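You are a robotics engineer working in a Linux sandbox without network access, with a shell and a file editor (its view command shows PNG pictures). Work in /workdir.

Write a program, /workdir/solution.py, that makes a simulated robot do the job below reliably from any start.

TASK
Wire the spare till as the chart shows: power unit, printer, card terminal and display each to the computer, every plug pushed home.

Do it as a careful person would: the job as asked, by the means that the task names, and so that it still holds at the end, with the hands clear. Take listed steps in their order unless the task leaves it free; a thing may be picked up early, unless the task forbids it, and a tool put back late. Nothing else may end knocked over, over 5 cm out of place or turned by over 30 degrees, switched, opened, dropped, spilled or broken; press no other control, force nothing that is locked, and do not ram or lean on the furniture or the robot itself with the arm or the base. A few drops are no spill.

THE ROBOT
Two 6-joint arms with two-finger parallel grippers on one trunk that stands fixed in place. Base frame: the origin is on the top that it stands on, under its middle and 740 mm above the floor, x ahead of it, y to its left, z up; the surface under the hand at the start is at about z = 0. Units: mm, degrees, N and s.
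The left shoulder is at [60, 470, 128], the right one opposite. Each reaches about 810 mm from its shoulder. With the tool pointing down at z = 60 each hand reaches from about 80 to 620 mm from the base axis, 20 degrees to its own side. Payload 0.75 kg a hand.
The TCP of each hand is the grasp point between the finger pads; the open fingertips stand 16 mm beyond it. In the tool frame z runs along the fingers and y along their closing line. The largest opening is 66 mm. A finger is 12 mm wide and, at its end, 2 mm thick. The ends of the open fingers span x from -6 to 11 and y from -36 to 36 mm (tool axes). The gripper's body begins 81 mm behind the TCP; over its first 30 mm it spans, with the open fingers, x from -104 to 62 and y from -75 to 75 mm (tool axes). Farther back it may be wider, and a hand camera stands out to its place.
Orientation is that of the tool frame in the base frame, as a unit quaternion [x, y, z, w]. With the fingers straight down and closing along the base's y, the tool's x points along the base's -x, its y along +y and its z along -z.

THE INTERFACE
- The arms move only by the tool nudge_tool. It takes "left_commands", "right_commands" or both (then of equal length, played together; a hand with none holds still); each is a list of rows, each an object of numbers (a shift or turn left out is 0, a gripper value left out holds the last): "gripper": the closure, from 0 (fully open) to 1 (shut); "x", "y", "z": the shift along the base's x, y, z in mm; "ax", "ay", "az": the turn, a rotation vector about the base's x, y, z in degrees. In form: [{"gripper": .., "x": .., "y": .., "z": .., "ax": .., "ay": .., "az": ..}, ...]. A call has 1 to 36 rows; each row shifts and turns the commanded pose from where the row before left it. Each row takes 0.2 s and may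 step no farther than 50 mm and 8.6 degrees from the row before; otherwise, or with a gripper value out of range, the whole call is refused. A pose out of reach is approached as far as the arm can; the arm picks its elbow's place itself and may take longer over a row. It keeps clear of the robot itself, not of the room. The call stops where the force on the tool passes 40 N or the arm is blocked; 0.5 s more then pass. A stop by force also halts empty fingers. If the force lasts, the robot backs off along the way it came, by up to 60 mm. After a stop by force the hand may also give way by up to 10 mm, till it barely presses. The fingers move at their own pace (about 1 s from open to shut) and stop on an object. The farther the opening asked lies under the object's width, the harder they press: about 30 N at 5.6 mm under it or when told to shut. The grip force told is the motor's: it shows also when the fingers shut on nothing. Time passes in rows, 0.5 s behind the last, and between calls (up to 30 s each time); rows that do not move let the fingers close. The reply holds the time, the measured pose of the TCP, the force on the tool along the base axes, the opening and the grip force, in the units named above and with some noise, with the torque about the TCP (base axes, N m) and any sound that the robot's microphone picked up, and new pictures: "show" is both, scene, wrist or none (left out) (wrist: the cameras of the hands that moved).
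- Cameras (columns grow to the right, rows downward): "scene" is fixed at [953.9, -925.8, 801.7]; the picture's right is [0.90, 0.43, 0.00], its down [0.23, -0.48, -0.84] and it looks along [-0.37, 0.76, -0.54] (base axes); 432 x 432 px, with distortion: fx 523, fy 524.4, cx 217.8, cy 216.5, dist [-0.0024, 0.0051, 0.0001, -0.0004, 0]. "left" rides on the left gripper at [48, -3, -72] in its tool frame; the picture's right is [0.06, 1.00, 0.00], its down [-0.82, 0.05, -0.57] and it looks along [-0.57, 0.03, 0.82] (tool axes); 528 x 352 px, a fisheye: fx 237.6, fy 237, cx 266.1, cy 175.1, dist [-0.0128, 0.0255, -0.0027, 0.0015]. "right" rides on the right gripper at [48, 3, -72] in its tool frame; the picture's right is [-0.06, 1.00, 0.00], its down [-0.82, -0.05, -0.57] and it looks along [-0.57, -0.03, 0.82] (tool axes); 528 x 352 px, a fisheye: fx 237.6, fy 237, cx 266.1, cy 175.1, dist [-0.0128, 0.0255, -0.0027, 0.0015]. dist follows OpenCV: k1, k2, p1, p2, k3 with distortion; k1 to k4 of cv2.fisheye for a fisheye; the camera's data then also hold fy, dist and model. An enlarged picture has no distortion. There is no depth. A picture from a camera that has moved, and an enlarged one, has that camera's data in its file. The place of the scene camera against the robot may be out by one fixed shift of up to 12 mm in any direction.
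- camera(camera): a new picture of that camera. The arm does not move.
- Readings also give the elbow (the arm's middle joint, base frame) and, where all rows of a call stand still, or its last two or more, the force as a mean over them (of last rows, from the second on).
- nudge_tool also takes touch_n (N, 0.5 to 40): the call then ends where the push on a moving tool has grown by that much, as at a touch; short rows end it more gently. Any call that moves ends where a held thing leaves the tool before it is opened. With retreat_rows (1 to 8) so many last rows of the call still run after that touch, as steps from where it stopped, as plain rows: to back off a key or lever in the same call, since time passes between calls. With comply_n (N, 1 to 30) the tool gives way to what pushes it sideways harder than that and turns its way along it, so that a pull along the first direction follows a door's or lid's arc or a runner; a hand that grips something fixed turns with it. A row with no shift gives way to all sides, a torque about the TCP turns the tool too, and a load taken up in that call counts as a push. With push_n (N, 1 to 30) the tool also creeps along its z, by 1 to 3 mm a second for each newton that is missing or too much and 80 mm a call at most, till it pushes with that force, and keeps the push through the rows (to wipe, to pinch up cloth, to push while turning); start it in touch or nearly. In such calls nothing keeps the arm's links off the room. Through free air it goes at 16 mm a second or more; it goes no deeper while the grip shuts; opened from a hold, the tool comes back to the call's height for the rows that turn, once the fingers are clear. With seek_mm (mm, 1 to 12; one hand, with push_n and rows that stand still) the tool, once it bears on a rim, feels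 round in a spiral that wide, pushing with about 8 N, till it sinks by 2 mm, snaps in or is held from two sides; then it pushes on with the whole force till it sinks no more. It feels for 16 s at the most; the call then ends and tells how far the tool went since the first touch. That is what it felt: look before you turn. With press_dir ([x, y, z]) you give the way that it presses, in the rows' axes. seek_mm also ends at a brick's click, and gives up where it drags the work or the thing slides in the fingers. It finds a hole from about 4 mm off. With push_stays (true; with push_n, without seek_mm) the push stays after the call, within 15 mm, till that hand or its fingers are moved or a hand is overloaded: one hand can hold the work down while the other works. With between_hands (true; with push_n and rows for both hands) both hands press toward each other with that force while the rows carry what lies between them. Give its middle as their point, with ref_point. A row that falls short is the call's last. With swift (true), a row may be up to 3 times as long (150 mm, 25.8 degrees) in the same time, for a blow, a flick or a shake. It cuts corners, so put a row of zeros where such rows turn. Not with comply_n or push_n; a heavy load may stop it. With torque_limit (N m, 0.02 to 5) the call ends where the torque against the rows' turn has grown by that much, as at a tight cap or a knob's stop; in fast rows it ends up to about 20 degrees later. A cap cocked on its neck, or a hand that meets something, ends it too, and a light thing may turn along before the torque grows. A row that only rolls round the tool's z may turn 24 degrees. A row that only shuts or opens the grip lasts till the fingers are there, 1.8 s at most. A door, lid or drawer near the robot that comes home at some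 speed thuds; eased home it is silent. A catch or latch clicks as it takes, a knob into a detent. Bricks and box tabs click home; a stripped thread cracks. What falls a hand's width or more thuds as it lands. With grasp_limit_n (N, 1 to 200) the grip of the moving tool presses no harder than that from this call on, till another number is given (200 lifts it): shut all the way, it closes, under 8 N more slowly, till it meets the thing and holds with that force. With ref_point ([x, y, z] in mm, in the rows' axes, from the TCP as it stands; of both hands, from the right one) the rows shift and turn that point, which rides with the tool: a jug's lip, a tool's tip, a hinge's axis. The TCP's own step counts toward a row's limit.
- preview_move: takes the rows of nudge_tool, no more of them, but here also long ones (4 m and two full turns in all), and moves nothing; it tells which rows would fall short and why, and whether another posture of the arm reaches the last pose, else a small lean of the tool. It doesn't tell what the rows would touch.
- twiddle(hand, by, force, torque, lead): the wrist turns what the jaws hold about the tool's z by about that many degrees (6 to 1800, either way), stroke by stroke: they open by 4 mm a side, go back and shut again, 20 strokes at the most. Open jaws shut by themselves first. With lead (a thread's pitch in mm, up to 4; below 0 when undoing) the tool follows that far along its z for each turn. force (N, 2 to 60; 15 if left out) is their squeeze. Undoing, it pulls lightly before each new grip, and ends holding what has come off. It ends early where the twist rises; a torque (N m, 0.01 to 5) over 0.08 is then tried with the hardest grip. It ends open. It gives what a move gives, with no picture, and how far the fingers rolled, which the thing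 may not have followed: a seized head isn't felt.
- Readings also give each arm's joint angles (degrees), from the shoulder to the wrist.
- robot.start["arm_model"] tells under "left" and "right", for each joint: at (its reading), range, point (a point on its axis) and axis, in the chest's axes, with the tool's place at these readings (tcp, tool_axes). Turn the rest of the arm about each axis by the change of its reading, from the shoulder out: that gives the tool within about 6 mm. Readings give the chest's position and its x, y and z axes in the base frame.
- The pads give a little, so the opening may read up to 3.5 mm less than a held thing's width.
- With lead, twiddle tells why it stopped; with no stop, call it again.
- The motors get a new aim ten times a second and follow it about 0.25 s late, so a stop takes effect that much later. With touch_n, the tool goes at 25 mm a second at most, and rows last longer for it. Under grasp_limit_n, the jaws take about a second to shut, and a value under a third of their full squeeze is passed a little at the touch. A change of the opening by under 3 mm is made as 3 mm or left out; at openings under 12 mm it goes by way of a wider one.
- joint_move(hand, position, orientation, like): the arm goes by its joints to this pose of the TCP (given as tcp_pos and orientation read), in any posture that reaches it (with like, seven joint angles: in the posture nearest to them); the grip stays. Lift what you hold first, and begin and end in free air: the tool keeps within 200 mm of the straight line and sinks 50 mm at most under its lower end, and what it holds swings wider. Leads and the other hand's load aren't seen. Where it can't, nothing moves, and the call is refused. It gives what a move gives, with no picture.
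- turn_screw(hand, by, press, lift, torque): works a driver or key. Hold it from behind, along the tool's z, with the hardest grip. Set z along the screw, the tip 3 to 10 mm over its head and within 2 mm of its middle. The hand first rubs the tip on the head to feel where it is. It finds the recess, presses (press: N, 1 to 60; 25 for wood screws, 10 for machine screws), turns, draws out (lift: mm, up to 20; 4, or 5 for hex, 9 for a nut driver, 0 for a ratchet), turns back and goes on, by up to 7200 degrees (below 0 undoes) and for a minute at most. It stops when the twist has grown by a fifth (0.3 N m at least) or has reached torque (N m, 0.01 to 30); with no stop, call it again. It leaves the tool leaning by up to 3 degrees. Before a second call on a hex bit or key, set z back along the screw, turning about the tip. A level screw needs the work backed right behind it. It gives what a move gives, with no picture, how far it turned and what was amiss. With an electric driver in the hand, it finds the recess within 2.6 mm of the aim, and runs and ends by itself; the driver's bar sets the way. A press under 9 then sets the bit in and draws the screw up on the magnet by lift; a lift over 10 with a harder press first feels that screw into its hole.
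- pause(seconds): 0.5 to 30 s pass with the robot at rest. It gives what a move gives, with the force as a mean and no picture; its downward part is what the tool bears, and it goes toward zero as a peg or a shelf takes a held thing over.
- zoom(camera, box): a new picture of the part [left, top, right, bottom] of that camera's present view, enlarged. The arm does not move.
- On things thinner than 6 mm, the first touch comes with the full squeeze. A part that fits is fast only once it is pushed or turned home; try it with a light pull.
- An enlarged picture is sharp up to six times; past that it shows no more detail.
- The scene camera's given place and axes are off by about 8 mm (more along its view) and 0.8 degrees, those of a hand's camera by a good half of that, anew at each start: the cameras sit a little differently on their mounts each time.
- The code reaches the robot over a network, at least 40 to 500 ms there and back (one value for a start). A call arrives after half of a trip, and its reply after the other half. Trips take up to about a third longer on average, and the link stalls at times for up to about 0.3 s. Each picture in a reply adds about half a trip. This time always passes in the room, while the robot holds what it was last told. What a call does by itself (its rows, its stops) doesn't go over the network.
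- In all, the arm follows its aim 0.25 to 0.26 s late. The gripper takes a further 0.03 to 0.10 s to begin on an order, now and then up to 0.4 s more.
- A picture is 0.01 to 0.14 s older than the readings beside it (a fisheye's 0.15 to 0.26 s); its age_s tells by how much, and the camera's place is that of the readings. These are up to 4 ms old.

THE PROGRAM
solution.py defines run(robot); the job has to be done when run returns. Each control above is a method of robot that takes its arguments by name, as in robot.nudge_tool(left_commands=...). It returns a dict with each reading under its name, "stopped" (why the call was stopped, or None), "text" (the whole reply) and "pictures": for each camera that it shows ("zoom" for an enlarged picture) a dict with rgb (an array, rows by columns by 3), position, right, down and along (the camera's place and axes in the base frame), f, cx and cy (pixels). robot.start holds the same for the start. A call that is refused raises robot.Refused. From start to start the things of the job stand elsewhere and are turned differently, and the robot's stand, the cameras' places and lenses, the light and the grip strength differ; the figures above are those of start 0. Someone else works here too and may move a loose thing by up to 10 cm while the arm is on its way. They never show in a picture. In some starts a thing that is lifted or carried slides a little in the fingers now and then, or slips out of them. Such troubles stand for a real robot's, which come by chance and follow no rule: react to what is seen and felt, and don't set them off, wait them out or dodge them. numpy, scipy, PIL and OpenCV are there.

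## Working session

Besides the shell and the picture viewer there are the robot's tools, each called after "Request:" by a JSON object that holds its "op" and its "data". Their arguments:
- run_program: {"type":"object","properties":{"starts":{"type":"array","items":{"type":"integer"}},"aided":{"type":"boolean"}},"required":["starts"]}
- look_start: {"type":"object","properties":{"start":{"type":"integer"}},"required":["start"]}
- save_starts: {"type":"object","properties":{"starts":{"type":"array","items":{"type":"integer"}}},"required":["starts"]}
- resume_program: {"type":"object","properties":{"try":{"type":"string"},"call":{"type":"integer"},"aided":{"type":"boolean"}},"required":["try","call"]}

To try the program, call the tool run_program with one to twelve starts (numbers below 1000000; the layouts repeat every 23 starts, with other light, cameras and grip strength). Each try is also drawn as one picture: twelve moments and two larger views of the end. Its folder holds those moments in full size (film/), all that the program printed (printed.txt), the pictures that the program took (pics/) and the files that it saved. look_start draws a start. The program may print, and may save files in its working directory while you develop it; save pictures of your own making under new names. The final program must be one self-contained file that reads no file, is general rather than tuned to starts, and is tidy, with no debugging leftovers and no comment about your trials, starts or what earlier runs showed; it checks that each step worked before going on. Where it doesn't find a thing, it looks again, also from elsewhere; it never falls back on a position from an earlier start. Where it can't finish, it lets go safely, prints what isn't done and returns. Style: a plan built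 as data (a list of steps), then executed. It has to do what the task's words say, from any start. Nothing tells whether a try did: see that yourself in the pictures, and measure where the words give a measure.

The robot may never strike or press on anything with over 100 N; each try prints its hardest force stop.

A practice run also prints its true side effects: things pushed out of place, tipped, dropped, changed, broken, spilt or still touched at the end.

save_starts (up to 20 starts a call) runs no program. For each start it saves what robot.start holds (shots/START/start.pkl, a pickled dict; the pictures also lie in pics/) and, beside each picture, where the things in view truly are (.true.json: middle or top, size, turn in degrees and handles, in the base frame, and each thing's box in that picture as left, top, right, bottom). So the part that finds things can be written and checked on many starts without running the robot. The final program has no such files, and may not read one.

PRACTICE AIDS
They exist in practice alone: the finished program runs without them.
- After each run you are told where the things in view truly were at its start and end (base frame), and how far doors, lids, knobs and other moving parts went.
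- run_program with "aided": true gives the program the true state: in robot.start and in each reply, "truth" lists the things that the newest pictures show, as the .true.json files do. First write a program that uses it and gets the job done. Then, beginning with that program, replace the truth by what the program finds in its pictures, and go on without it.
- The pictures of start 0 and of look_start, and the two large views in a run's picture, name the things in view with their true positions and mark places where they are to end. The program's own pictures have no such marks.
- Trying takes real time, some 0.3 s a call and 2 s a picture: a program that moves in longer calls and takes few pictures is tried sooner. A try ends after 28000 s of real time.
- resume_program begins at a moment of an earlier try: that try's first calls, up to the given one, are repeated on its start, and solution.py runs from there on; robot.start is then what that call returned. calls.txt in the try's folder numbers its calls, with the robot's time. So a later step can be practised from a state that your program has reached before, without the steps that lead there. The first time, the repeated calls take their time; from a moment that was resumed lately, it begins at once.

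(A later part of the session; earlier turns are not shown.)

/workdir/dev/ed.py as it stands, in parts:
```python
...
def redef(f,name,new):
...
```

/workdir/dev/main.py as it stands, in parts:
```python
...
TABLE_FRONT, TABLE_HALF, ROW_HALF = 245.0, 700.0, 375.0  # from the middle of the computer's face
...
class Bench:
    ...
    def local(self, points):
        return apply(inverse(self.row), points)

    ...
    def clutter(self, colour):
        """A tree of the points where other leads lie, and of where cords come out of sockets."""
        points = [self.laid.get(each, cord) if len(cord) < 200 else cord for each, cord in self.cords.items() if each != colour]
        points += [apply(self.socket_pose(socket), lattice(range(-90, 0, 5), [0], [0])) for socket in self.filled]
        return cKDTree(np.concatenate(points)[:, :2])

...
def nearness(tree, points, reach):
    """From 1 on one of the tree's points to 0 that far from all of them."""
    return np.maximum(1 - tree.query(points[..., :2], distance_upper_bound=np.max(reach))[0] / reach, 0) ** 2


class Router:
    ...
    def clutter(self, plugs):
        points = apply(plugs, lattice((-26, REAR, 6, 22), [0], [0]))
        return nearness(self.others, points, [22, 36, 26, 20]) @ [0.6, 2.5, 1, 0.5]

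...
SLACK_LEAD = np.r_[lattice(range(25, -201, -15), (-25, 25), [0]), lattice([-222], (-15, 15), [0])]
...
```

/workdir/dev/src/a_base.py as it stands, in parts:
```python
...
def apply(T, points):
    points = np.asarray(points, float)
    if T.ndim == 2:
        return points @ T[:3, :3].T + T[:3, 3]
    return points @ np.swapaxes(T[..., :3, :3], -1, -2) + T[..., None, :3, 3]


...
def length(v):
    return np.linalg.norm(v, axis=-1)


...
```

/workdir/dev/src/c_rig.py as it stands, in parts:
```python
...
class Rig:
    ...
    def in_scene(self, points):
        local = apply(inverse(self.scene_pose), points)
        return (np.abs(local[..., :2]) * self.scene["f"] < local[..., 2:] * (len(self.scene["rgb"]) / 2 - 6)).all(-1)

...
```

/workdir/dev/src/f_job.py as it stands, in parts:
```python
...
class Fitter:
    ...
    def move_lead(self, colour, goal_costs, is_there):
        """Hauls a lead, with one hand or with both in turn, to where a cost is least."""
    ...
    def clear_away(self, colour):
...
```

```bash
cd /workdir/dev && cat src/e_grips.py
```

```text
# ------------------------------------------------------------------------------------ choosing grips

PAD = shift(3.5, 0, 12)  # the middle of what the fingertips grip, in the tool's frame
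REAR = -9.0  # where a plug is gripped to be pushed in, from its middle
HOVER = 42.0
SAG = 2.5  # how far a plug's tip dips as the arm gives under the push
UNREADY = 1.5  # the cost of a plug that has to be moved before it can be plugged in
SPOT_AXES = range(-195, -44, 15), range(-300, 301, 15), range(-110, 111, 10)  # x, y and yaw before a socket

# How the hand stands to a plug. Roll and skew only serve to reach it: the jaws turn the plug as they shut.
Grip = namedtuple("Grip", "along heading lean roll skew")
# How a socket is served: the arm, its wrist's roll, the leans with their costs, and the cost of each spot.
Entry = namedtuple("Entry", "arm roll leans readiness")
Move = namedtuple("Move", "arm socket plug grip spots")  # with no spots, the plug goes into its socket


def jaw_gap(colour, grip):
    return 2 * BODY[colour][1] + 13 + np.abs(grip.skew) / 3


def above_table(tool, gap, room=1.3):
    """The pose, raised as far as keeps the fingertips off the table."""
    lowest = apply(tool, finger_rings(gap)[:, 0].reshape(-1, 3))[..., 2].min(-1)
    return shift(z=np.maximum(room - lowest, 0)) @ tool


def gripping(colour, plug, grip):
    """The tool's pose to take a plug that lies on the table."""
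    tool = plug @ shift(grip.along) @ turn(Z, grip.skew) @ turn(X, grip.roll) @ pointing_down(grip.heading, grip.lean)
    return above_table(tool @ inverse(PAD), 2 * BODY[colour][1] + 10)


def hold_of(colour, grip):
    """The tool's pose in the frame of the plug, once the jaws have shut."""
    return shift(z=-LYING_Z) @ gripping(colour, shift(z=LYING_Z), grip._replace(roll=0, skew=0))


def tip_of(colour):
    return shift(BODY[colour][0] + TIP[colour][0])


def options(*choices):
    return np.array(list(product(*choices)), float).T


def shortfall(room, enough):
    """A cost that grows from 0 at enough room to 1 at none, and steeply beyond."""
    return np.maximum(1 - room / enough, 0) ** 2 + 10 * np.maximum(-room / enough, 0)


def best_entry(bench, arm, socket, hold):
    """How a held plug is best tilted about its tip to go in, what that costs, and the wrist's roll there."""
    pitch, roll = options(range(-6, 7), range(-20, 21, 5) if socket.colour == "red" else [0])
    tilts = turn(Y, pitch - SAG) @ turn(X, roll)
    outside, home = (bench.socket_pose(socket) @ shift(depth) @ tilts @ inverse(tip_of(socket.colour)) @ hold
                     for depth in (-1, TIP[socket.colour][0]))
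    joints = joints_for(arm.side, home)
    room = arm_clearance(bench.obstacles(), arm.side, joints, 2 * BODY[socket.colour][1])
    cost = (shortfall(room, 6) + shortfall(arm.reach_room(outside), 8) + shortfall(arm.joint_room(joints) - 1, 6)
            + (pitch / 3) ** 2 + np.abs(roll) / 50)
    return cost.min(), tilts[cost.argmin()], joints[cost.argmin(), 5]


def sprung(plugs, mates, side):
    """Plugs that lie free, turned as far as their springy cord turns them against the table's friction."""
    chord = (plugs - mates)[..., :2, 3]
    splay = 1.35 * np.degrees(np.arcsin(np.clip((length(chord) - LEAD_WIDTH) / 400, 0, 1)))
    off = wrap(bearing(chord) + side * (splay - 90) - yaw_of(plugs))
    return plugs @ turn(Z, off - np.clip(off, -25, 25))


def nearness(tree, points, reach):
    """From 1 on one of the tree's points to 0 that far from all of them."""
    return np.maximum(1 - tree.query(points[..., :2], distance_upper_bound=np.max(reach))[0] / reach, 0) ** 2


class Router:
    """Finds the next move that brings a lead's plugs nearer to their sockets. Costs count in extra moves."""

    def __init__(self, bench, colour, chance):
        self.bench, self.colour, self.chance = bench, colour, chance
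        self.boxes = bench.obstacles()
        left, right = bench.sockets(colour)
        self.mate, self.side = {left: right, right: left}, {left: 1, right: -1}
        self.entries = {socket: self.find_entry(socket) for socket in (left, right) if socket not in bench.filled}
        self.others = bench.clutter(colour)

    def strain(self, arm, tool):
        """Joint angles for a pose near the table, and the cost of being close to the arm's limits there."""
        joints = joints_for(arm.side, tool)
        reach = arm.reach_room(shift(z=15) @ tool) - 2
        return joints, 0.5 * (shortfall(reach, 14) + shortfall(arm.joint_room(joints) - 1, 6))

    def crowding(self, arm, joints):
        return 0.5 * shortfall(arm_clearance(self.boxes, arm.side, joints, 2 * BODY[self.colour][1] + 18) - 2, 8)

    def find_entry(self, socket):
        choices = []
        for arm, lean in product(self.bench.rig.arms, range(-20, 15, 2)):
            cost, _, roll = best_entry(self.bench, arm, socket, hold_of(self.colour, Grip(REAR, 0, lean, 0, 0)))
            choices.append((cost + abs(lean) / 100, arm, lean, roll))
        least, arm, best, roll = min(choices, key=lambda choice: choice[0])
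        if least > 4:
            raise Trouble("neither hand reaches the socket")
        leans = {lean: cost - least for cost, its, lean, _ in choices if its is arm and cost < least + 0.5}
        x, y, yaw = np.meshgrid(*SPOT_AXES, indexing="ij")
        spots = self.bench.socket_pose(socket) @ flat(x, y, LYING_Z - SOCKET_Z, yaw)
        readiness = np.full(x.shape, UNREADY)
        for lean in {best, min(leans)}:
            joints, cost = self.strain(arm, gripping(self.colour, spots, Grip(REAR, 0, lean, 0, 0)))
            cost += leans[lean]
            better = (cost < readiness) & (np.abs(joints[..., 5] - roll) < 150)
            cost[better] += self.crowding(arm, joints[better])
            readiness[better] = np.minimum(cost, readiness)[better]
        return Entry(arm, roll, leans, gaussian_filter(readiness, (0.7, 0.7, 1.2)))

    def clutter(self, plugs):
        points = apply(plugs, lattice((-26, REAR, 6, 22), [0], [0]))
        return nearness(self.others, points, [22, 36, 26, 20]) @ [0.6, 2.5, 1, 0.5]

    def to_go(self, socket, plugs):
        """The cost of getting a plug that lies like this into its socket."""
        entry, local = self.entries[socket], inverse(self.bench.socket_pose(socket)) @ plugs.reshape(-1, 4, 4)
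        x, y, yaw = place = local[:, 0, 3], local[:, 1, 3], yaw_of(local)
        index = [(value - axis.start) / axis.step for value, axis in zip(place, SPOT_AXES)]
        cost = map_coordinates(entry.readiness, index, order=1, cval=UNREADY) + np.hypot(x + 70, y) / 600 + np.abs(yaw) / 400
        beyond = np.maximum(stretch(entry.arm.side, plugs) - 650, 0)
        return cost.reshape(plugs.shape[:-2]) + beyond / 80 + self.clutter(plugs)

    def afterwards(self, first, plugs):
        """The same for the lead's other plug, once the first is in."""
        second, seated = self.mate[first], self.bench.seated_pose(first)
        local = apply(inverse(seated), plugs[..., :3, 3])
        hemmed_in = np.clip((55 - self.side[second] * local[..., 1]) / 35, 0, 1.5)
        dragged = np.maximum(length(local) - 260, 0) / 100
        return self.to_go(second, sprung(plugs, seated, self.side[second])) + hemmed_in + dragged

    def outlook(self, plugs):
        """The cost of finishing the lead, with its loose plugs given by their sockets."""
        if len(plugs) == 1:
            (socket, plug), = plugs.items()
            return self.afterwards(self.mate[socket], plug)
        return np.minimum(*(self.to_go(a, plugs[a]) + self.afterwards(a, plugs[b]) for a, b in permutations(plugs)))

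    def lay_costs(self, lays):
        return self.outlook({socket: lays @ shift(0, side * LEAD_WIDTH / 2, LYING_Z) for socket, side in self.side.items()})

    def loose_plugs(self):
        """The loose plugs by their sockets, such that the lead does not cross itself."""
        def crossing(plugs):
            return sum(side * apply(inverse(a), b[:3, 3])[1] for side, a, b in zip((1, -1), plugs, plugs[::-1]))

        if len(self.bench.plugs) < len(self.entries):
            raise Trouble("a plug is not in sight")
        return dict(zip(self.entries, min(permutations(self.bench.plugs), key=crossing)))

    def spots(self, socket):
        """Places to put a socket's plug down, with their costs."""
        plugs, mate, side = self.loose_plugs(), self.mate[socket], self.side[socket]
        x, y, yaw = options((62, 78, 95, 115, 140), range(-400, 401, 16), range(60, 301, 12))
        spots = self.bench.row @ flat(x, y, LYING_Z, yaw)
        spots = spots[clearance(self.boxes, apply(spots, [[-30, 0, 0], [0, 0, 0], [28, 0, 0]])) > 25]
        if mate in plugs:
            cost = self.outlook({socket: sprung(spots, plugs[mate], side), mate: sprung(plugs[mate], spots, -side)})
            cost += np.maximum(length((spots - plugs[mate])[:, :3, 3]) - 240, 0) / 100
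        else:
            cost = self.outlook({socket: spots})
        cord, way = self.bench.cords[self.colour], inverse(plugs[socket]) @ spots
        own = cKDTree(cord[length(cord - plugs[socket][:3, 3]) > 40, :2])
        cost += 0.4 * nearness(own, spots[:, :3, 3], 30) + length(way[:, :3, 3]) / 1000 + np.abs(yaw_of(way)) / 800
        return spots, cost + self.chance(len(spots))

    def set_down(self, arm, hold, wrist_roll, spots, spot_costs):
        """The best pose in which to let go of a held plug, with its cost."""
        rolls = np.array([0, -12, 12, -24, 24])
        tools = above_table(spots[:, None] @ turn(X, rolls) @ hold, 2 * BODY[self.colour][1] + 10, 2)
        joints, cost = self.strain(arm, tools)
        cost += spot_costs[:, None] + (rolls / 40) ** 2 + shortfall(170 - np.abs(joints[..., 5] - wrist_roll), 20)
        best = np.argsort(cost, axis=None)[:150]
        cost = cost.ravel()[best] + self.crowding(arm, joints.reshape(-1, 6)[best])
        return cost.min(), tools.reshape(-1, 4, 4)[best[cost.argmin()]]

    def best_grip(self, arm, plug, along, heading, lean):
        roll, skew = options((0, -5, 5, -10, 10), (0, -9, 9, -18, 18, -27, 27))
        joints, cost = self.strain(arm, gripping(self.colour, plug, Grip(along, heading, lean, roll, skew)))
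        cost += self.crowding(arm, joints) + 0.3 * (roll / 10) ** 2 + 0.2 * (skew / 18) ** 2
        i = cost.argmin()
        return cost[i] + self.chance(1)[0], Grip(along, heading, lean, roll[i], skew[i]), joints[i, 5]

    def moves(self, socket, plugs):
        """The ways to take a socket's plug, to plug it in or to put it elsewhere, each with its cost."""
        entry, plug, mate = self.entries[socket], plugs[socket], self.mate[socket]
        rest = self.afterwards(socket, plugs[mate]) if mate in plugs else 0
        for lean, extra in entry.leans.items():
            cost, grip, roll = self.best_grip(entry.arm, plug, REAR, 0, lean)
            if cost < 1.5 and abs(roll - entry.roll) < 190:
                yield cost + extra + rest, Move(entry.arm, socket, plug, grip, None)
        spots = self.spots(socket)
        for arm, heading, lean in product(self.bench.rig.arms, (0, 180), (-37, -25, -12, 0, 12, 25, 37)):
            cost, grip, roll = self.best_grip(arm, plug, -2, heading, lean)
            if cost < 1.5:
                onward = self.set_down(arm, hold_of(self.colour, grip), roll, *spots)[0]
                if onward < 12:
                    yield 0.6 + cost + onward + 0.25 * (lean / 37) ** 2, Move(arm, socket, plug, grip, spots)

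    def next_move(self):
        plugs = self.loose_plugs()
        moves = [move for socket in plugs for move in self.moves(socket, plugs)]
        if not moves:
            raise Trouble("no plug can be gripped where it lies")
        return min(moves, key=lambda move: move[0])[1]


# ------------------------------------------------------------------------------------- carrying leads

FINGERTIP, PINCH_GAP = shift(3.5, 0, 16), 18.0

# In the frame of a slack lead, which is between its plugs: its points, and the way of its bend as it is laid.
SLACK_LEAD = np.r_[lattice(range(25, -201, -15), (-25, 25), [0]), lattice([-222], (-15, 15), [0])]
LAYING = shift(np.r_[35, 35 - (BEND_BACK + 35) * np.sin(np.radians(range(0, 91, 15)))], 0,
               np.r_[305, 8 + 242 * np.cos(np.radians(range(0, 91, 15)))])
LIFTING = shift([0, 0, 25, 70, 110], 0, [0, HOVER, 140, 230, 305])  # from where the bend lay

# A hold on a cord: where, how its normal is turned from the lead's heading, how the hand stands, and the lift.
Pinch = namedtuple("Pinch", "cost arm spot off heading lean lift")
Haul = namedtuple("Haul", "cost pinch lay laying final")


def pinching(arm, places, heading, lean):
    """The tool that holds a cord at these frames, tilted towards the shoulder as far as its reach demands."""
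    upright = places @ pointing_down(heading, lean) @ inverse(FINGERTIP)
    points = places[..., :3, 3]
    pivot = flat(*np.moveaxis(points, -1, 0), bearing(points - shoulder(arm.side)))
    local, tilt = inverse(pivot) @ upright, np.zeros(upright.shape[:-2])
    for _ in range(14):
        tilt += np.clip((14 - arm.reach_room(pivot @ turn(Y, -tilt) @ local)) / 3.7, 0, 8)
    return pivot @ turn(Y, -tilt) @ local


class Hauler:
    """Plans how a whole lead is lifted by its bend and laid down slack, clear of the others."""

    def __init__(self, bench, colour, chance):
        self.bench, self.colour, self.chance = bench, colour, chance
        self.boxes, self.others = bench.obstacles(), bench.clutter(colour)

    def way_costs(self, arm, tools):
        """The cost of following poses, which run along the last of their axes."""
        joints = joints_for(arm.side, tools)
        jumps = np.abs(np.diff(joints, axis=-2)).max((-1, -2), initial=0)
        cost = 0.5 * (shortfall(arm.reach_room(tools), 8) + shortfall(arm.joint_room(joints) - 1, 8)).max(-1) + 9 * (jumps > 90)
        fair = cost < 2
        cost[fair] += 0.5 * shortfall(arm_clearance(self.boxes, arm.side, joints[fair], PINCH_GAP) - 3, 10).max(-1)
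        return cost

    def pinch_costs(self, arm, lifts):
        """For the ways of lifting a cord, the costs and poses of each stand of the hand, and those stands."""
        heading, lean = options((-90, 90), range(-48, 49, 12))
        tools = pinching(arm, lifts[:, None], heading[:, None], lean[:, None])
        roll = np.degrees(np.arcsin(tools[:, :, 0, 2, Y]))
        cluttered = nearness(self.others, apply(lifts[:, 0], lattice((-10, 0, 10), [0], [0])), 16).sum(-1)
        cost = self.way_costs(arm, tools) + (roll / 22) ** 4 + (roll / 40) ** 2 + 0.25 * (lean / 48) ** 2
        return cost + cluttered[:, None], tools, heading, lean

    def pinches(self, arm, bend):
        """The arm's best holds near the bend, with the camera on either side."""
        cord = self.bench.cords[self.colour]
        near = cord[length(cord - bend[:3, 3]) < 22]
        near = near[np.argsort(near @ bend[:3, Y])][np.linspace(0, len(near) - 1, 7).astype(int)]
        pieces = [cord[length(cord - point) < 10] for point in near]
        spots = np.array([piece.mean(0) for piece in pieces])
        tangents = np.array([np.linalg.svd(piece - piece.mean(0))[2][0] for piece in pieces])
        offs = (bearing(tangents) - yaw_of(bend)) % 180 - 90
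        lifts = flat(*spots.T[:2], 0, yaw_of(bend))[:, None] @ LIFTING @ turn(Z, offs)[:, None]
        out = np.maximum(75 - self.bench.local(lifts[..., :3, 3])[..., 0], 0) * [0, 0, 0.5, 1, 1]
        lifts[..., :3, 3] += out[..., None] * self.bench.row[:3, X]
        cost, tools, heading, lean = self.pinch_costs(arm, lifts)
        cost += (length(spots - bend[:3, 3]) / 80 + self.chance(len(spots)))[:, None]
        for way in (-90, 90):
            i, j = np.unravel_index((cost + 99 * (heading != way)).argmin(), cost.shape)
            if cost[i, j] < 4:
                yield Pinch(cost[i, j], arm, spots[i], offs[i], heading[j], lean[j], tools[i, j])

    def lays(self):
        """Places where the lead can lie, with the cost of what it lies on and of hanging over the edge."""
        x, y, yaw = options(range(-40, 201, 15), range(-620, 621, 20), range(0, 360, 15))
        lays = self.bench.row @ flat(x, y, 0, yaw)
        x, y, _ = np.moveaxis(self.bench.local(apply(lays, [[35, 0, 0], [-BEND_BACK, 0, 0]])), -1, 0)
        fits = (x < TABLE_FRONT + np.array([-45, 55])).all(1) & (x > -90).all(1) & (np.abs(y) < TABLE_HALF - 70).all(1)
        lays, overhang = lays[fits], np.maximum(x[fits, 1] - TABLE_FRONT + 15, 0)
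        points = apply(lays, SLACK_LEAD)
        free = (clearance(self.boxes, points) > 15) & (clearance(self.boxes, apply(lays, [[35, 0, 20]])) > 42)
        return lays[free], (overhang / 200 + nearness(self.others, points, 20).mean(1))[free]

    def hauls(self, pinch, lays, costs, final):
        """The best ways to lay the lead from this hold."""
        arm, best = pinch.arm, np.argsort(costs)[:80]
        places = lays[best, None] @ LAYING @ turn(Z, pinch.off)
        tangent = pointing_down(pinch.heading, pinch.lean)[Y, :3]
        for share in (1, 0.3):
            tools = pinching(arm, places, pinch.heading, share * pinch.lean)
            astray = (inverse(places) @ tools)[..., :3, :3] @ tangent
            cost = (pinch.cost + costs[best] + self.way_costs(arm, tools) + 0.5 * astray[:, -1, 2] ** 2
                    + (wrap(bearing(astray) - 90) ** 2).max(1) / 50 ** 2)
            for i in np.argsort(cost)[:6]:
                swing = arm.course(*joints_for(arm.side, np.array([pinch.lift[-1], tools[i, 0]])), 25)
                hanging = apply(tool_at(arm.side, swing), FINGERTIP[None, :3, 3]) - [0, 0, BEND_BACK + 25]
                room = min(arm_clearance(self.boxes, arm.side, swing, 0).min(), clearance(self.boxes, hanging).min() - 15)
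                yield Haul(cost[i] + 0.3 * shortfall(room, 20), pinch, lays[best[i]], tools[i], final[best[i]])

    def best_haul(self, bend, goal_costs):
        """Straight to where the goal costs least, or to where the other hand can take the lead on."""
        lays, costs = self.lays()
        goals, bends = costs + goal_costs(lays) + self.chance(len(lays)), lays @ shift(-BEND_BACK)
        effort = {arm: sum((np.maximum(stretch(arm.side, T) - 600, 0) / 150) ** 4 for T in (lays @ LAYING[0], bends))
                  for arm in self.bench.rig.arms}
        hauls = []
        for arm, other in permutations(effort):
            pinches = list(self.pinches(arm, bend))
            shared = (effort[arm] < 1) & (stretch(other.side, bends) < 730) & bool(pinches)
            relayed = np.where(shared, costs + 0.6 + (goals + effort[other]).min(), np.inf)
            relayed[shared] += self.pinch_costs(other, bends[shared, None])[0].min(1)
            relayed += np.maximum(stretch(other.side, bends) - 600, 0) / 300 + nearness(self.others, bends[:, :3, 3], 40)
            for pinch in pinches:
                hauls += self.hauls(pinch, lays, np.minimum(goals, relayed) + effort[arm], goals < relayed)
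        best = min(hauls, key=lambda haul: haul.cost, default=None)
        if best is None or best.cost > 12:
            raise Trouble("the lead cannot be taken by its bend")
        return best
```

```bash
cd /workdir/dev && sed -n 1,290p src/f_job.py
```

```text
# -------------------------------------------------------------------------------------------- skills

CHART_ASIDE = flat(122, 0, 0, 0)  # between the shoulders, where it leaves both arms the most room
CARRY_Z = 82.0  # a held plug passes over those that are plugged in
FIRM_PUSH = 30.0  # N


class Insertion:
    """Guides a held plug into its socket."""

    def __init__(self, bench, arm, socket, hold):
        self.rig, self.bench, self.arm, self.socket, self.colour = bench.rig, bench, arm, socket, socket.colour
        self.hold, self.pose = hold, bench.socket_pose(socket)
        self.tilt = best_entry(bench, arm, socket, hold)[1]

    @property
    def tip(self):
        return inverse(self.hold) @ tip_of(self.colour)

    @property
    def place(self):
        """Where the tip is, in the socket's frame."""
        return (inverse(self.pose) @ self.arm.pose @ self.tip)[:3, 3]

    def tool(self, depth, y=0.0, z=0.0, pitch=0.0):
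        """The tool's pose for a place of the tip, pitched further where the arm would fall short."""
        tools = self.pose @ shift(depth, y, z) @ turn(Y, pitch + np.arange(0, 15, 0.25)) @ self.tilt @ inverse(self.tip)
        return tools[np.minimum(self.arm.reach_room(tools), 1.5).argmax()]

    def see_socket(self, search, spread):
        arm = self.arm
        view = self.rig.hand_view(arm, arm.box_round(apply(self.pose, [0, 0, 10]), 26 + search))
        view.hidden |= view.cover([apply(arm.pose @ inverse(self.hold), corners) for corners in
                                   (CORNERS * BODY[self.colour], plug_solids(self.colour)[2][0])], 5)
        pose, share = fit_socket(view, self.colour, self.pose, search, np.repeat([spread, spread / 30], 3))
        if share > 0.45:
            self.pose = pose
            self.bench.note(arm, view, apply(pose, [0, 0, LABEL_UP]), self.socket)
        return share > 0.45

    def sight(self):
        """Comes nearer in steps, looking at the plug and the socket. Tells whether the socket was made out."""
        seen = 0
        for depth in (-23, -16, -10):
            self.rig.glide(self.arm, self.tool(depth), 5)
            if depth < -15:
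                self.hold = see_hold(self.rig, self.arm, self.colour, self.hold, (3, .5, 2, .5, 6, .5))
            seen += self.see_socket(*((12, 8), (4, 3), (3, 2))[seen])
        return seen > 1

    def line_up(self, offset):
        for depth in (-6, -3, -1, -9, -6, -3, -1, -9, -5, -2):
            self.rig.glide(self.arm, self.tool(depth, *offset), 5)
            DBG("near", self.place)
            if self.place[0] > -4.5 and np.abs(self.place[1:] - offset).max() < 0.6:
                return

    def enter(self, offset):
        """Feels for the opening with a light push. Tells whether the tip went in."""
        self.line_up(offset)
        self.drag = self.arm.force
        for force in (0, 3, 6, 9):
            stopped = self.rig.press(self.arm, self.tool(3, *offset), self.tip, force * self.pose[:3, X], 2 if force else 5)
            DBG("enter", force, self.place)
            if stopped or self.place[0] > 3:
                break
        return self.place[0] > 2.2

    def push_home(self, pitch):
        """Pushes ever harder, keeping the plug level and at last rocking it. Tells whether it snapped home."""
        rig, arm, inward = self.rig, self.arm, self.pose[:3, X]
        force, trim, level, rocking = 8.0, np.zeros(3), self.place[2], cycle((-2.5, 0, 2.5, 0))
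        for _ in range(16):
            depth, y, z = self.place
            if rig.heard("snap") or depth < 1:
                break
            dip = np.clip(2 * (z - level), -5, 5)
            goal = self.tool(depth + 1.5, y, z, pitch - dip + (next(rocking) if force > 18 else 0))
            stopped = rig.press(arm, goal, self.tip, force * inward + trim)
            DBG("push", force, untwist(inverse(self.pose) @ arm.pose @ self.tip), (self.drag - arm.force) @ self.pose[:3, :3], rig.sounds)
            trim = np.clip(trim + 0.5 * np.clip(force * inward - (self.drag - arm.force), -6, 6), -8, 8)
            if stopped:
                force, trim = 14.0, np.zeros(3)
            elif self.place[0] < depth + 1.2:
                force = min(force + (4 if force < 18 else 2.5), FIRM_PUSH)
        rig.press(arm, arm.pose, self.tip, np.zeros(3))
        return rig.heard("snap")

    def withdraw(self):
        """Draws out a plug that has not snapped. Tells whether it came out under a light pull."""
        for force in (0, 4, 8, 12):
            if self.place[0] > 1:
                self.rig.press(self.arm, self.tool(self.place[0] - 3), self.tip, -force * self.pose[:3, X])
        return self.place[0] < 3

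    def run(self):
        """Tells whether the plug is home. If it is not, it is still held, outside the socket if it came out."""
        self.rig.sounds, outside = "", True
        for y, z, pitch in ((0, 0, 0), (0, 0, -2), (0, 1, 2), (0, -1, -4), (1, 0, 0), (-1, 0, 4)):
            if outside and not self.sight():
                continue
            if (not outside or self.enter((y, z))) and self.push_home(pitch):
                return True
            outside = self.withdraw()
            if outside:
                self.rig.glide(self.arm, self.tool(-20), 4)
                self.rig.fix_aim(self.arm)
        return False


def see_hold(rig, arm, colour, hold, spread):
    """Measures how a plug sits in the fingers. Gives the tool's pose in the plug's frame."""
    view = rig.hand_view(arm, arm.box_round(apply(arm.pose @ inverse(hold), [2, 0, 0]), 30))
    fits = []
    for along, pitch in ((0, 0), (-6, 0), (6, 0), (0, -15), (0, 15)):
        fits.append(refine_plug(view, colour, arm.pose @ inverse(hold) @ shift(along) @ turn(Y, pitch), spread))
        if fits[-1][1] > 0.7:
            break
    plug, share, _ = max(fits, key=lambda fit: fit[1])
    if share < 0.4 or arm.gap < 8:
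        raise Trouble("the plug is not in the fingers")
    return inverse(plug) @ arm.pose


class Fitter:
    """Does the steps of the plan."""

    def __init__(self, robot):
        self.rig = Rig(robot)
        self.bench = Bench(self.rig)
        self.chart_home = None
        self.setbacks, self.dice = 0, np.random.default_rng(0)

    def chance(self, count):
        """Noise for the planners' costs, so that what has failed is tried in another way."""
        return 0.2 * min(self.setbacks, 4) * self.dice.random(count)

    def attempt(self, purpose, skill, arguments, tries):
        """Does a step, and again if it fails. Tells whether it worked."""
        self.setbacks = 0
        for _ in range(tries):
            try:
                skill(self, *arguments)
                return True
            except (Trouble, self.rig.robot.Refused) as trouble:
                print(f"Setback in trying to {purpose}: {trouble}")
                self.setbacks += 1
                self.let_go()
        return False

    # Getting about

    def travel(self, arm, tool, pace=28, floor=0):
        """Goes up as far as needed, across, and down to a pose. The other arm makes way first."""
        for other in self.rig.arms:
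            if other is not arm and length(tool[:3, 3] - tool_at(arm.side, arm.rest)[:3, 3]) > 1:
                self.park(other)
        boxes, ends = self.bench.obstacles(), np.array([arm.pose, tool])
        ways = []
        for level in max(min(ends[:, 2, 3]), floor) + np.r_[0:260:15]:
            up, over = joints_for(arm.side, shift(z=np.maximum(level - ends[:, 2, 3], 0)) @ ends)
            room = arm_clearance(boxes, arm.side, np.r_[[up], arm.course(up, over, 12)], arm.gap).min()
            ways.append((min(room, 16) - level / 200, up, over))
            if room > 16:
                break
        _, up, over = max(ways, key=lambda way: way[0])
        here = arm.joints
        for stop in (up, over, joints_for(arm.side, tool)):
            if np.abs(stop - here).max() > 0.3:
                self.rig.follow({arm: arm.course(arm.joints, stop, pace)}, 0)
            here = stop

    def park(self, *arms):
        for arm in arms or self.rig.arms:
            if np.abs(arm.joints - arm.rest).max() > 12:
                self.travel(arm, tool_at(arm.side, arm.rest), 36, CARRY_Z)
                self.rig.fix_aim(arm)

    def look_at(self, target, arm=None):
        """Takes a hand to a place in front of the row from which it sees a point, and gives its view."""
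        arm = arm or min(self.rig.arms, key=lambda arm: length(target - shoulder(arm.side)))
        x, y, z, lean = options((100, 130, 160, 200), range(-600, 601, 20), (105, 135), (0, -15, -30))
        places = apply(self.bench.row, np.stack([x, y, z], 1))
        sight = target - places
        tools = shift(*places.T) @ pointing_down(bearing(sight), lean)
        joints = joints_for(arm.side, tools)
        cost = (shortfall(arm.reach_room(tools), 15) + shortfall(arm.joint_room(joints) - 4, 8)
                + shortfall(arm_clearance(self.bench.obstacles(), arm.side, joints, FULL_GAP) - 15, 30)
                + np.abs(length(sight[:, :2]) + sight[:, 2] + 3 * lean - 65) / 200 - lean / 150 + self.chance(len(x)))
        if arm.gap < FULL_GAP - 5:
            self.rig.open([arm], FULL_GAP)
        self.travel(arm, tools[cost.argmin()])
        self.rig.play({arm: [arm.aim]})
        return self.rig.hand_view(arm, WIDE_BOX)

    def release(self, arm):
        self.rig.open([arm], arm.gap + 13)
        self.rig.glide(arm, shift(z=HOVER) @ arm.pose)

    def let_go(self):
        """After a setback: lays down whatever a hand holds, and takes the hands away."""
        for arm, _ in product(self.rig.arms, range(3)):
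            try:
                if arm.squeeze > 5 and 8 < arm.gap < 26:
                    self.rig.glide(arm, above_table(shift(z=-400) @ arm.pose, arm.gap + 12, 10), 8)
                    self.release(arm)
                elif arm.squeeze > 5 or arm.pose[2, 3] < HOVER:
                    self.release(arm)
                self.park(arm)
            except Trouble:
                self.rig.open([arm], arm.gap + 13)

    # Finding things

    def wide_views(self):
        """The scene camera's view of the table, then those of both hands as they swing towards its middle."""
        yield self.rig.scene_view(lattice((-80, 680), (-520, 520), (0, 330)))
        for arm in self.rig.arms:
            for waist in (0, -20, -35):
                posture = np.r_[waist * SIDES[arm.side], 12, 70, 0, 98, (waist + 80) * SIDES[arm.side]]
                self.rig.follow({arm: np.linspace(arm.joints, posture, 13)[1:]})
                yield self.rig.hand_view(arm, WIDE_BOX)
            self.rig.follow({arm: np.linspace(arm.joints, arm.rest, 17)[1:]})

    def find_row(self):
        rig, bench = self.rig, self.bench
        for arm in rig.arms:
            rig.fix_aim(arm)
        rig.follow({arm: np.linspace(arm.joints, arm.rest, 17)[1:] for arm in rig.arms})
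        scene = None
        for view in self.wide_views():
            scene = scene or view
            row = find_series({colour: find_labels(view, colour) for colour in COLOURS}, SOCKET_PITCH, 9)[0]
            if row is not None:
                break
        else:
            raise Trouble("the computer's sockets are not in sight")
        bench.row = bench.first_row = row
        bench.note_labels(None, scene)
        self.find_chart(scene)
        bench.hide_devices(scene, 5)
        rays = {c: [bench.scene_ray(plug[:3, 3]) for plug in find_plugs(scene, c, bench.on_table)[:2]] for c in COLOURS}
        for arm in rig.arms:
            self.calibrate_arm(arm, rays)
            scene.pose, scene.hidden[:] = rig.scene_pose, 0
            self.find_chart(scene)

    def calibrate_arm(self, arm, rays):
        """Shows a hand's camera its own fingers, and labels and plugs that the scene camera sees too."""
        rig, bench = self.rig, self.bench
        side = np.sign(bench.local(shoulder(arm.side))[1])
        for target in ([0, 250 * side, 50], [0, 60 * side, 50], [130, 30 * side, 0]):
            view = self.look_at(apply(bench.row, target), arm)
            if target[2] == 0:
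                shots = []
                for gap in (13, 36, FULL_GAP):
                    rig.open([arm], gap)
                    shots.append((rig.hand_view(arm, FINGER_BOX), arm.gap))
                arm.mount = fit_mount(arm.mount, shots)
                view = rig.hand_view(arm, WIDE_BOX)
            bench.note_labels(arm, view)
            view.pose = arm.pose @ arm.mount
            bench.hide_devices(view, 8)
            for colour in COLOURS:
                for plug, ray in product(find_plugs(view, colour, bench.on_table), rays[colour]):
                    if length(np.cross(apply(inverse(rig.scene_pose), plug[:3, 3]), ray)) < 12:
                        bench.note(arm, view, fit_plug(view, colour, plug, (8, 8, 8, 2, 2, 5))[0][:3, 3], ray)
            bench.calibrate()

    def find_devices(self):
        """Looks along the row for the devices whose labels have not been seen yet."""
        bench = self.bench
        for y in (-290, 290, -190, 190):
            if len(bench.along) < 2 * len(COLOURS):
                target = apply(bench.row, [0, y, SOCKET_Z + LABEL_UP])
                arm = min(self.rig.arms, key=lambda arm: length(target - shoulder(arm.side)))
                bench.note_labels(arm, self.look_at(target, arm))
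        for colour in COLOURS:
            bench.sockets(colour)

    def find_chart(self, view=None):
        if view is None:
            self.park()
            view = self.rig.scene_view(apply(self.bench.chart, lattice((-140, 140), (-330, 330), (290, 330))))
        chart, members = find_series({colour: find_tags(view, colour) for colour in COLOURS}, TAG_PITCH, 12)
        if len(members) >= 3:
            self.bench.chart = chart @ shift(-3)

    def find_lead(self, colour, found):
        """Looks with the scene camera, then with the hands, until enough of a lead has been found."""
```

```bash
cd /workdir/dev && sed -n 290,560p src/f_job.py; cat plan.py; cat mk.sh
```

```text
        """Looks with the scene camera, then with the hands, until enough of a lead has been found."""
        bench = self.bench
        self.park()
        bench.calibrate()
        bench.forget_leads()
        bench.note_leads(bench.table_view(), colour, np.inf)
        known = np.r_[bench.cords[colour], bench.laid.get(colour, [apply(bench.row, [120, 0, 0])])]
        targets = apply(bench.row, lattice([120], range(-500, 501, 200), [0]))
        for target in (known.mean(0), *targets[np.argsort(length(targets - known.mean(0)))]):
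            if found():
                return
            bench.note_leads(self.look_at(target), colour, HAND_SIGHT)
        if not found():
            raise Trouble("the lead is not wholly in sight")

    # The chart

    def set_chart_aside(self):
        bench = self.bench
        if bench.chart is None:
            return
        self.find_chart()
        middle = apply(bench.row, [25, 0, 0])[0]
        rooms = [[arm_clearance([(chart, np.array([8, CHART_HALF, CHART_TOP]))], side,
                                joints_for(side, shift(middle, -20 * sign, 50) @ pointing_down(0)), 0)
                  for side, sign in SIDES.items()] for chart in (bench.chart, CHART_ASIDE)]
        if min(rooms[0]) < min(10, *rooms[1]):
            if self.chart_home is None:
                self.chart_home = bench.chart
            self.carry_chart(CHART_ASIDE)

    def put_chart_back(self):
        if self.chart_home is not None:
            self.find_chart()
            self.carry_chart(self.chart_home)

    def chart_grip(self, arm, places):
        """A grip on the chart's top edge that the arm reaches at all these places."""
        y, lean = options(range(110, 191, 20), range(0, 66, 5))
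        sign = SIDES[arm.side]
        grips = shift(0, sign * y, CHART_TOP - 8 - lean / 6) @ pointing_down(-90 * sign, -lean)
        tools = np.array([shift(z=z) @ place @ grips for place in places for z in (0, 50)])
        wrists = length(wrist_of(arm.side, tools)[..., :2])
        cost = (shortfall(arm.reach_room(tools), 30) + shortfall(arm.joint_room(joints_for(arm.side, tools)), 12)
                + shortfall(wrists - 60, 80)).max(0) + np.abs(y - 160) / 200 + np.abs(lean - 30) / 200
        return grips[cost.argmin()]

    def carry_chart(self, goal):
        """Lifts the chart a little with both hands and stands it at the goal."""
        rig, bench, start = self.rig, self.bench, self.bench.chart
        grips = {arm: self.chart_grip(arm, (start, goal)) for arm in rig.arms}

        def swing(postures):
            rig.follow({arm: np.linspace(arm.joints, posture, 15)[1:] for arm, posture in postures.items()})

        def to_height(z, rows):
            rig.follow({arm: joints_for(arm.side, shift(z=np.linspace(0, z + grip[2, 3] - arm.pose[2, 3], rows)) @ arm.pose)
                        for arm, grip in grips.items()})

        def move(a, b, pace):
            step = step_between(a, b)
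            t = np.linspace(0, 1, int(max(length(step[:3]), 3 * abs(step[5])) / pace) + 2)[1:]
            places = shift(*np.outer(step[:3], t)) @ a @ turn(Z, step[5] * t)
            rig.follow({arm: joints_for(arm.side, places @ grip) for arm, grip in grips.items()})

        clear, lifted = shift(z=50), shift(z=16)
        rig.open(rig.arms, FULL_GAP)
        above = {arm: joints_for(arm.side, clear @ start @ grip) for arm, grip in grips.items()}
        swing({arm: np.r_[arm.rest[0], joints[1:]] for arm, joints in above.items()})
        swing(above)
        try:
            move(clear @ start, start, 8)
            rig.open(rig.arms, 0)
            if min(arm.gap for arm in rig.arms) < 0.8:
                raise Trouble("the chart is not between the fingers")
            move(start, lifted @ start, 4)
            move(lifted @ start, lifted @ goal, 10)
            bench.chart = goal
        finally:
            for z, rows in ((0, 6), (50, 6)):
                with suppress(Trouble):
                    to_height(z, rows)
                rig.open(rig.arms, FULL_GAP)
            swing({arm: np.r_[arm.rest[0], arm.joints[1:]] for arm in rig.arms})
            swing({arm: arm.rest for arm in rig.arms})
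        self.find_chart()
        if length(apply(bench.chart, [[0, -100, 0], [0, 100, 0]]) - apply(goal, [[0, -100, 0], [0, 100, 0]])).max() > 25:
            raise Trouble("the chart does not stand where it was put")

    # Whole leads

    def pinch_cord(self, colour, pinch):
        """Grips a cord on the table, guided by the hand's camera."""
        rig, bench, arm = self.rig, self.bench, pinch.arm
        rig.open([arm], PINCH_GAP)
        self.travel(arm, pinch.lift[1], floor=CARRY_Z)
        rig.play({arm: [arm.aim]}, 0)
        view = rig.hand_view(arm, arm.box_round(pinch.spot, 65))
        bench.hide_devices(view, 12)
        seen = bench.cord_points(view, colour, lambda points: length(points - pinch.spot) < 70)
        if len(seen) < 30:
            raise Trouble("the cord is not where it was seen")
        piece = bench.cords[colour][length(bench.cords[colour] - pinch.spot) < 45]
        shifts, tree = lattice(range(-20, 21, 2), range(-20, 21, 2), [0]), cKDTree(seen[:, :2])
        places = piece + shifts[:, None]
        match = np.where(sample(view.hidden, view.project(places), 1), 0.3, nearness(tree, places, 6)).mean(1)
        spot = pinch.spot + shifts[(match - length(shifts) / 400).argmax()]
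        DBG("cord", spot - pinch.spot, match.max())
        if match.max() < 0.45:
            raise Trouble("the cord is not where it was seen")
        for depth in (3, 7):
            tool = shift(*(spot - pinch.spot)[:2], -depth) @ above_table(pinch.lift[0], 4, 0)
            rig.glide(arm, shift(z=12 + depth) @ tool)
            rig.glide(arm, tool, 4)
            rig.open([arm], 0)
            DBG("pinched", arm.gap, apply(arm.pose, FINGERTIP[:3, 3]) - spot, arm.force)
            if 1 < arm.gap < 5:
                return
            rig.open([arm], PINCH_GAP)
        raise Trouble("the fingers did not get the cord alone")

    def haul(self, colour, haul):
        """Lifts a lead by its bend, so that its plugs hang free, and lays it down."""
        rig, arm = self.rig, haul.pinch.arm
        self.pinch_cord(colour, haul.pinch)
        rig.glide(arm, haul.pinch.lift[1:], 18, 2)
        rig.glide(arm, haul.laying[0], 20, 4)
        if arm.gap < 1:
            raise Trouble("the cord has slipped out of the fingers")
        self.bench.laid[colour] = apply(haul.lay, SLACK_LEAD)
        rig.glide(arm, haul.laying[1:], 14)
        self.release(arm)

    def move_lead(self, colour, goal_costs, is_there):
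        """Hauls a lead, with one hand or with both in turn, to where a cost is least."""
        bench = self.bench
        for _ in range(4):
            self.find_lead(colour, lambda: bench.bend(colour) is not None)
            if is_there():
                return
            haul = Hauler(bench, colour, self.chance).best_haul(bench.bend(colour), goal_costs)
            self.haul(colour, haul)
            if haul.final:
                return
        raise Trouble("the lead does not get there")

    def clear_away(self, colour):
        def intrusion(points):
            return np.clip((ROW_HALF - np.abs(self.bench.local(points)[..., 1])) / 40, 0, 4).mean(-1)

        def costs(lays):
            points = apply(lays, SLACK_LEAD)
            return intrusion(points) + 0.4 * (~self.rig.in_scene(points)).mean(1) + length(self.bench.local(points)).mean(1) / 1000

        self.move_lead(colour, costs, lambda: intrusion(self.bench.cords[colour]) < 0.3)

    def lay_out(self, colour):
        self.move_lead(colour, lambda lays: Router(self.bench, colour, self.chance).lay_costs(lays), lambda: False)

    # Plugs

    def pick(self, arm, colour, plug, grip):
        """Takes a plug off the table, guided by the hand's camera. Gives the tool's pose in the plug's frame."""
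        rig, bench = self.rig, self.bench
        rig.open([arm], jaw_gap(colour, grip))
        self.travel(arm, shift(z=HOVER) @ gripping(colour, plug, grip), floor=CARRY_Z)
        rig.play({arm: [arm.aim]}, 0)
        view = rig.hand_view(arm, arm.box_round(plug[:3, 3], 65))
        bench.hide_devices(view, 12)
        near = find_plugs(view, colour, lambda points: length(points - plug[:3, 3]) < 35)
        seen = min(near, key=lambda found: length(step_between(plug, found)), default=plug)
        seen, share, _ = refine_plug(view, colour, seen, (5, 5, 5, 4, 4, 4))
        if share < 0.4 or length(step_between(plug, seen)[[0, 1, 5]]) > 28:
            raise Trouble("the plug is not where it was seen")
        bench.note(arm, view, seen[:3, 3], bench.scene_ray(plug[:3, 3]))

        def target():
            lying = flat(*seen[:2, 3], LYING_Z, yaw_of(seen))
            return shift(z=seen[2, 3] - LYING_Z) @ gripping(colour, lying, grip)

        rig.glide(arm, shift(z=15) @ target())
        view = rig.hand_view(arm, arm.box_round(seen[:3, 3], 36))
        seen, share, _ = refine_plug(view, colour, seen, (4, 4, 4, 3, 3, 3))
        if share < 0.4:
            raise Trouble("the plug is not between the fingers")
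        rig.settle(arm, target(), PAD, (1, 1.5, 1, 3, 2, 3))
        rig.open([arm], 0)
        if abs(arm.gap + 1.3 - 2 * BODY[colour][1]) > 1.6:
            raise Trouble(f"the jaws shut to {arm.gap} mm, which is not the plug's width")
        rig.glide(arm, shift(z=HOVER) @ arm.pose)
        return see_hold(rig, arm, colour, hold_of(colour, grip), (5, 1, 4, 1, 8, 1))

    def put_down(self, arm, tool):
        self.travel(arm, shift(z=HOVER) @ tool, 16, CARRY_Z)
        self.rig.glide(arm, shift(z=1) @ tool, 8)
        self.release(arm)

    def plug_in(self, arm, socket, hold):
        insertion = Insertion(self.bench, arm, socket, hold)
        self.travel(arm, shift(z=15) @ insertion.tool(-24), 16, CARRY_Z)
        if insertion.run():
            self.bench.filled.add(socket)
        if insertion.place[0] > 0:
            self.release(arm)
        if socket not in self.bench.filled:
            raise Trouble("the plug did not snap home")

    def connect(self, colour):
        bench = self.bench
        if self.setbacks > 1 and bench.loose(colour) == 2:
            self.lay_out(colour)
        for _ in range(5):
            if not bench.loose(colour):
                return
            self.find_lead(colour, lambda: len(bench.plugs) == bench.loose(colour))
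            router = Router(bench, colour, self.chance)
            arm, socket, plug, grip, spots = router.next_move()
            hold = self.pick(arm, colour, plug, grip)
            if spots is None and best_entry(bench, arm, socket, hold)[0] < 4:
                self.plug_in(arm, socket, hold)
            else:
                self.put_down(arm, router.set_down(arm, hold, arm.joints[5], *spots or router.spots(socket))[1])
        if bench.loose(colour):
            raise Trouble("a plug does not come to lie so that it can be plugged in")

    def inspect(self):
        """Sees that each plug is still in its socket, with a hand's camera where the scene camera does not show it."""
        bench = self.bench
        self.park()
        scene = bench.table_view()
        for socket in sorted(bench.filled):
            place = bench.seated_pose(socket)[:3, 3]
            if not bench.shows_plug(scene, socket) and not bench.shows_plug(self.look_at(place), socket):
                bench.filled.remove(socket)


# ---------------------------------------------------------------------------------------------- plan

Step = namedtuple("Step", "purpose skill arguments tries")


def make_plan():
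    """The leads of one side are cleared away first, so that no lead gets hooked round another."""
    first, later = ("blue", "red"), ("green", "yellow")
    plan = [Step("find the computer", Fitter.find_row, (), 2),
            Step("stand the chart clear of the arms", Fitter.set_chart_aside, (), 3),
            Step("find the other devices", Fitter.find_devices, (), 3)]
    plan += [Step(f"clear the {colour} lead away", Fitter.clear_away, (colour,), 3) for colour in later]
    for colour in first + later:
        plan += [Step(f"lay the {colour} lead before its sockets", Fitter.lay_out, (colour,), 4),
                 Step(f"connect the {DEVICES[colour]}", Fitter.connect, (colour,), 5)]
    plan += [Step("inspect the plugs", Fitter.inspect, (), 2)]
    plan += [Step(f"finish connecting the {DEVICES[colour]}", Fitter.connect, (colour,), 3) for colour in first + later]
    return plan + [Step("put the chart back", Fitter.put_chart_back, (), 4), Step("clear the hands", Fitter.park, (), 2)]


def run(robot):
    fitter = Fitter(robot)
    for step in make_plan():
        if not fitter.attempt(*step):
            print(f"Not done: {step.purpose}")
            if fitter.bench.row is None:
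                break
    for colour in COLOURS:
        if fitter.bench.loose(colour):
            print(f"Not done: the {DEVICES[colour]} is not connected")
"""offline: plan a whole job with ideal leads"""
from d import *
import u,time,copy
YC=dict(zip(range(23),[0,-50,-50,-100,-50,-50,-50,-50,-50,-50,-50,-50,-50,-50,0,-100,0,-50,-50,-150,-100,-50,-50]))
xyy=lambda p:'%d,%d/%d'%(*p[:2,3],yaw_of(p)%360)
class R: pass
def shape(lay):
    a=np.radians(np.arange(-90,91,3)); P=np.r_[lattice(range(-203,15),(-25,25),[2]),np.c_[-203-25*np.cos(a),25*np.sin(a),0*a+2]]
    return 2*np.unique(((apply(lay,P)[:,None]+lattice((-1.5,0,1.5),(-1.5,0,1.5),[0])).reshape(-1,3)/2).round(),axis=0)
def vee(A,B):
    a,b=apply(A,[-50,0,0]),apply(B,[-50,0,0]); n=unit(np.cross(b-a,[0,0,1])); n*=-np.sign(n@(A[:3,0]+B[:3,0])); m=(a+b)/2+n*np.sqrt(max(185**2-length(b-a)**2/4,0))
    return np.concatenate([np.linspace(p,q,80) for p,q in ((A[:3,3],a),(a,m),(m,b),(b,B[:3,3]))])*[1,1,0]
def job(i):
    r=R(); r.start=u.start(i); F=Fitter(r); b=F.bench; T=u.truth(i); o=f'{i}:'
    b.row=flat(375 if i in(6,16) else 425,YC[i],0,0) if i!=9 else flat(175,-50,0,180); b.chart=CHART_ASIDE if i!=9 else flat(430,0,0,180)
    for c,y in zip(COLOURS,(-310,-195,180,300)): b.along[Socket(c,DEVICES[c])]=y
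    L={}
    for c in COLOURS:
        P=np.array([[*t['centre'][:2],(t['yaw']+90)%360] for t in T if t['name']==c+' plug']).mean(0); L[c]=flat(P[0],P[1],0,P[2]); b.cords[c]=shape(L[c])
    def find(c,found): b.plugs=[L[c]@shift(0,s*25,6) for s in (1,-1)]; assert found()
    def haul(c,h):
        nonlocal o; o+=f' {h.pinch.arm.side[0].upper()}{h.pinch.cost:.1f}/{h.cost:.1f}>{xyy(h.lay)}'; L[c]=h.lay; b.cords[c]=shape(h.lay)
    F.find_lead=find; F.haul=haul
    try:
        for c in ('green','yellow'): F.clear_away(c)
        for c in ('blue','red','green','yellow'):
            o+='\n   '+c[0]; F.lay_out(c); find(c,lambda:1)
            for k in range(5):
                if not b.loose(c): break
                ro=Router(b,c,F.chance); m=ro.next_move(); P=ro.loose_plugs(); mate=ro.mate[m.socket]; s=ro.side[m.socket]; other=P.get(mate,b.seated_pose(mate))
                o+=' '+m.arm.side[0]+'(%d %d %d %d)'%m.grip[1:]
                if m.spots is None: b.filled.add(m.socket); new=b.seated_pose(m.socket); del P[m.socket]; o+=m.socket.device[:4]
                else:
                    h=hold_of(c,m.grip); t=ro.set_down(m.arm,h,joints_for(m.arm.side,gripping(c,m.plug,m.grip))[5],*m.spots)[1]@inverse(h); new=P[m.socket]=sprung(flat(*t[:2,3],6,yaw_of(t)),other,s); o+=xyy(t)
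                if mate in P: other=P[mate]=sprung(other,new,-s)
                b.plugs=list(P.values()); b.cords[c]=vee(new,other)
    except Trouble as t: o+=' TROUBLE '+str(t)
    return o
if __name__=='__main__':
    import multiprocessing as mp; t=time.time()
    for o in mp.Pool(2).imap(job,map(int,sys.argv[1:])): print(o)
    print(time.time()-t)
#!/bin/bash
# usage: mk.sh 'steps=4' | mk.sh "resume=('020_start0',123),only=True"
cd /workdir/dev; cat src/*.py > main.py; python -c "import main" || exit 1
cat > /workdir/solution.py <<F
import sys; sys.path.insert(0,'/workdir/dev')
import dbg
def run(robot): dbg.run(robot,$1)
F
```

```bash
cd /workdir/dev && cat > /tmp/e.py <<'E'
from ed import *
redef('src/f_job.py','clear_away','''    def clear_away(self, colour):
        """Takes a lead to beside the row, where it has room of its own."""
        bench = self.bench

        def intrusion(points):
            return np.clip((ROW_HALF + 20 - np.abs(bench.local(points)[..., 1])) / 40, 0, 4).mean(-1)

        def costs(lays):
            points = apply(lays, SLACK_LEAD)
            others = 3 * nearness(bench.clutter(colour), points, 50) + 0.4 * ~self.rig.in_scene(points)
            return intrusion(points) + (others + length(bench.local(points)) / 1000).mean(1)

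        self.move_lead(colour, costs, lambda: intrusion(bench.cords[colour]) < 0.5)
''')
E
cat ed.py; PYTHONPATH=. python /tmp/e.py && ./mk.sh && OMP_NUM_THREADS=1 python plan.py 0 19 3 6
```

```text
import re
def sub(f,old,new):
    p='/workdir/dev/src/'+f+'.py'; s=open(p).read(); assert s.count(old)==1,(f,s.count(old),old[:60]); open(p,'w').write(s.replace(old,new))
def redef(f,name,new):
    "replace a whole def (method or function)"
    p='/workdir/dev/src/'+f+'.py'; L=open(p).read().split('\n'); I=[i for i,l in enumerate(L) if re.match(r'(    )?def '+re.escape(name)+r'[(,)]',l)]; assert len(I)==1,(name,I); i=I[0]
    ind=len(L[i])-len(L[i].lstrip()); j=i+1
    while j<len(L) and (not L[j].strip() or len(L[j])-len(L[j].lstrip())>ind): j+=1
    k=j
    while not L[k-1].strip(): k-=1
    L[i:(k if new.strip() else j)]=new.strip('\n').split('\n') if new.strip() else []; open(p,'w').write('\n'.join(L))Traceback (most recent call last):
  File "/tmp/e.py", line 2, in <module>
    redef('src/f_job.py','clear_away','''    def clear_away(self, colour):
    ~~~~~^^^^^^^^^^^^^^^^^^^^^^^^^^^^^^^^^^^^^^^^^^^^^^^^^^^^^^^^^^^^^^^^^
            """Takes a lead to beside the row, where it has room of its own."""
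            ^^^^^^^^^^^^^^^^^^^^^^^^^^^^^^^^^^^^^^^^^^^^^^^^^^^^^^^^^^^^^^^^^^^
    ...<10 lines>...
            self.move_lead(colour, costs, lambda: intrusion(bench.cords[colour]) < 0.5)
            ^^^^^^^^^^^^^^^^^^^^^^^^^^^^^^^^^^^^^^^^^^^^^^^^^^^^^^^^^^^^^^^^^^^^^^^^^^^
    ''')
    ^^^^
  File "/workdir/dev/ed.py", line 6, in redef
    p='/workdir/dev/src/'+f+'.py'; L=open(p).read().split('\n'); I=[i for i,l in enumerate(L) if re.match(r'(    )?def '+re.escape(name)+r'[(,)]',l)]; assert len(I)==1,(name,I); i=I[0]
                                     ~~~~^^^
FileNotFoundError: [Errno 2] No such file or directory: '/workdir/dev/src/src/f_job.py.py'
```

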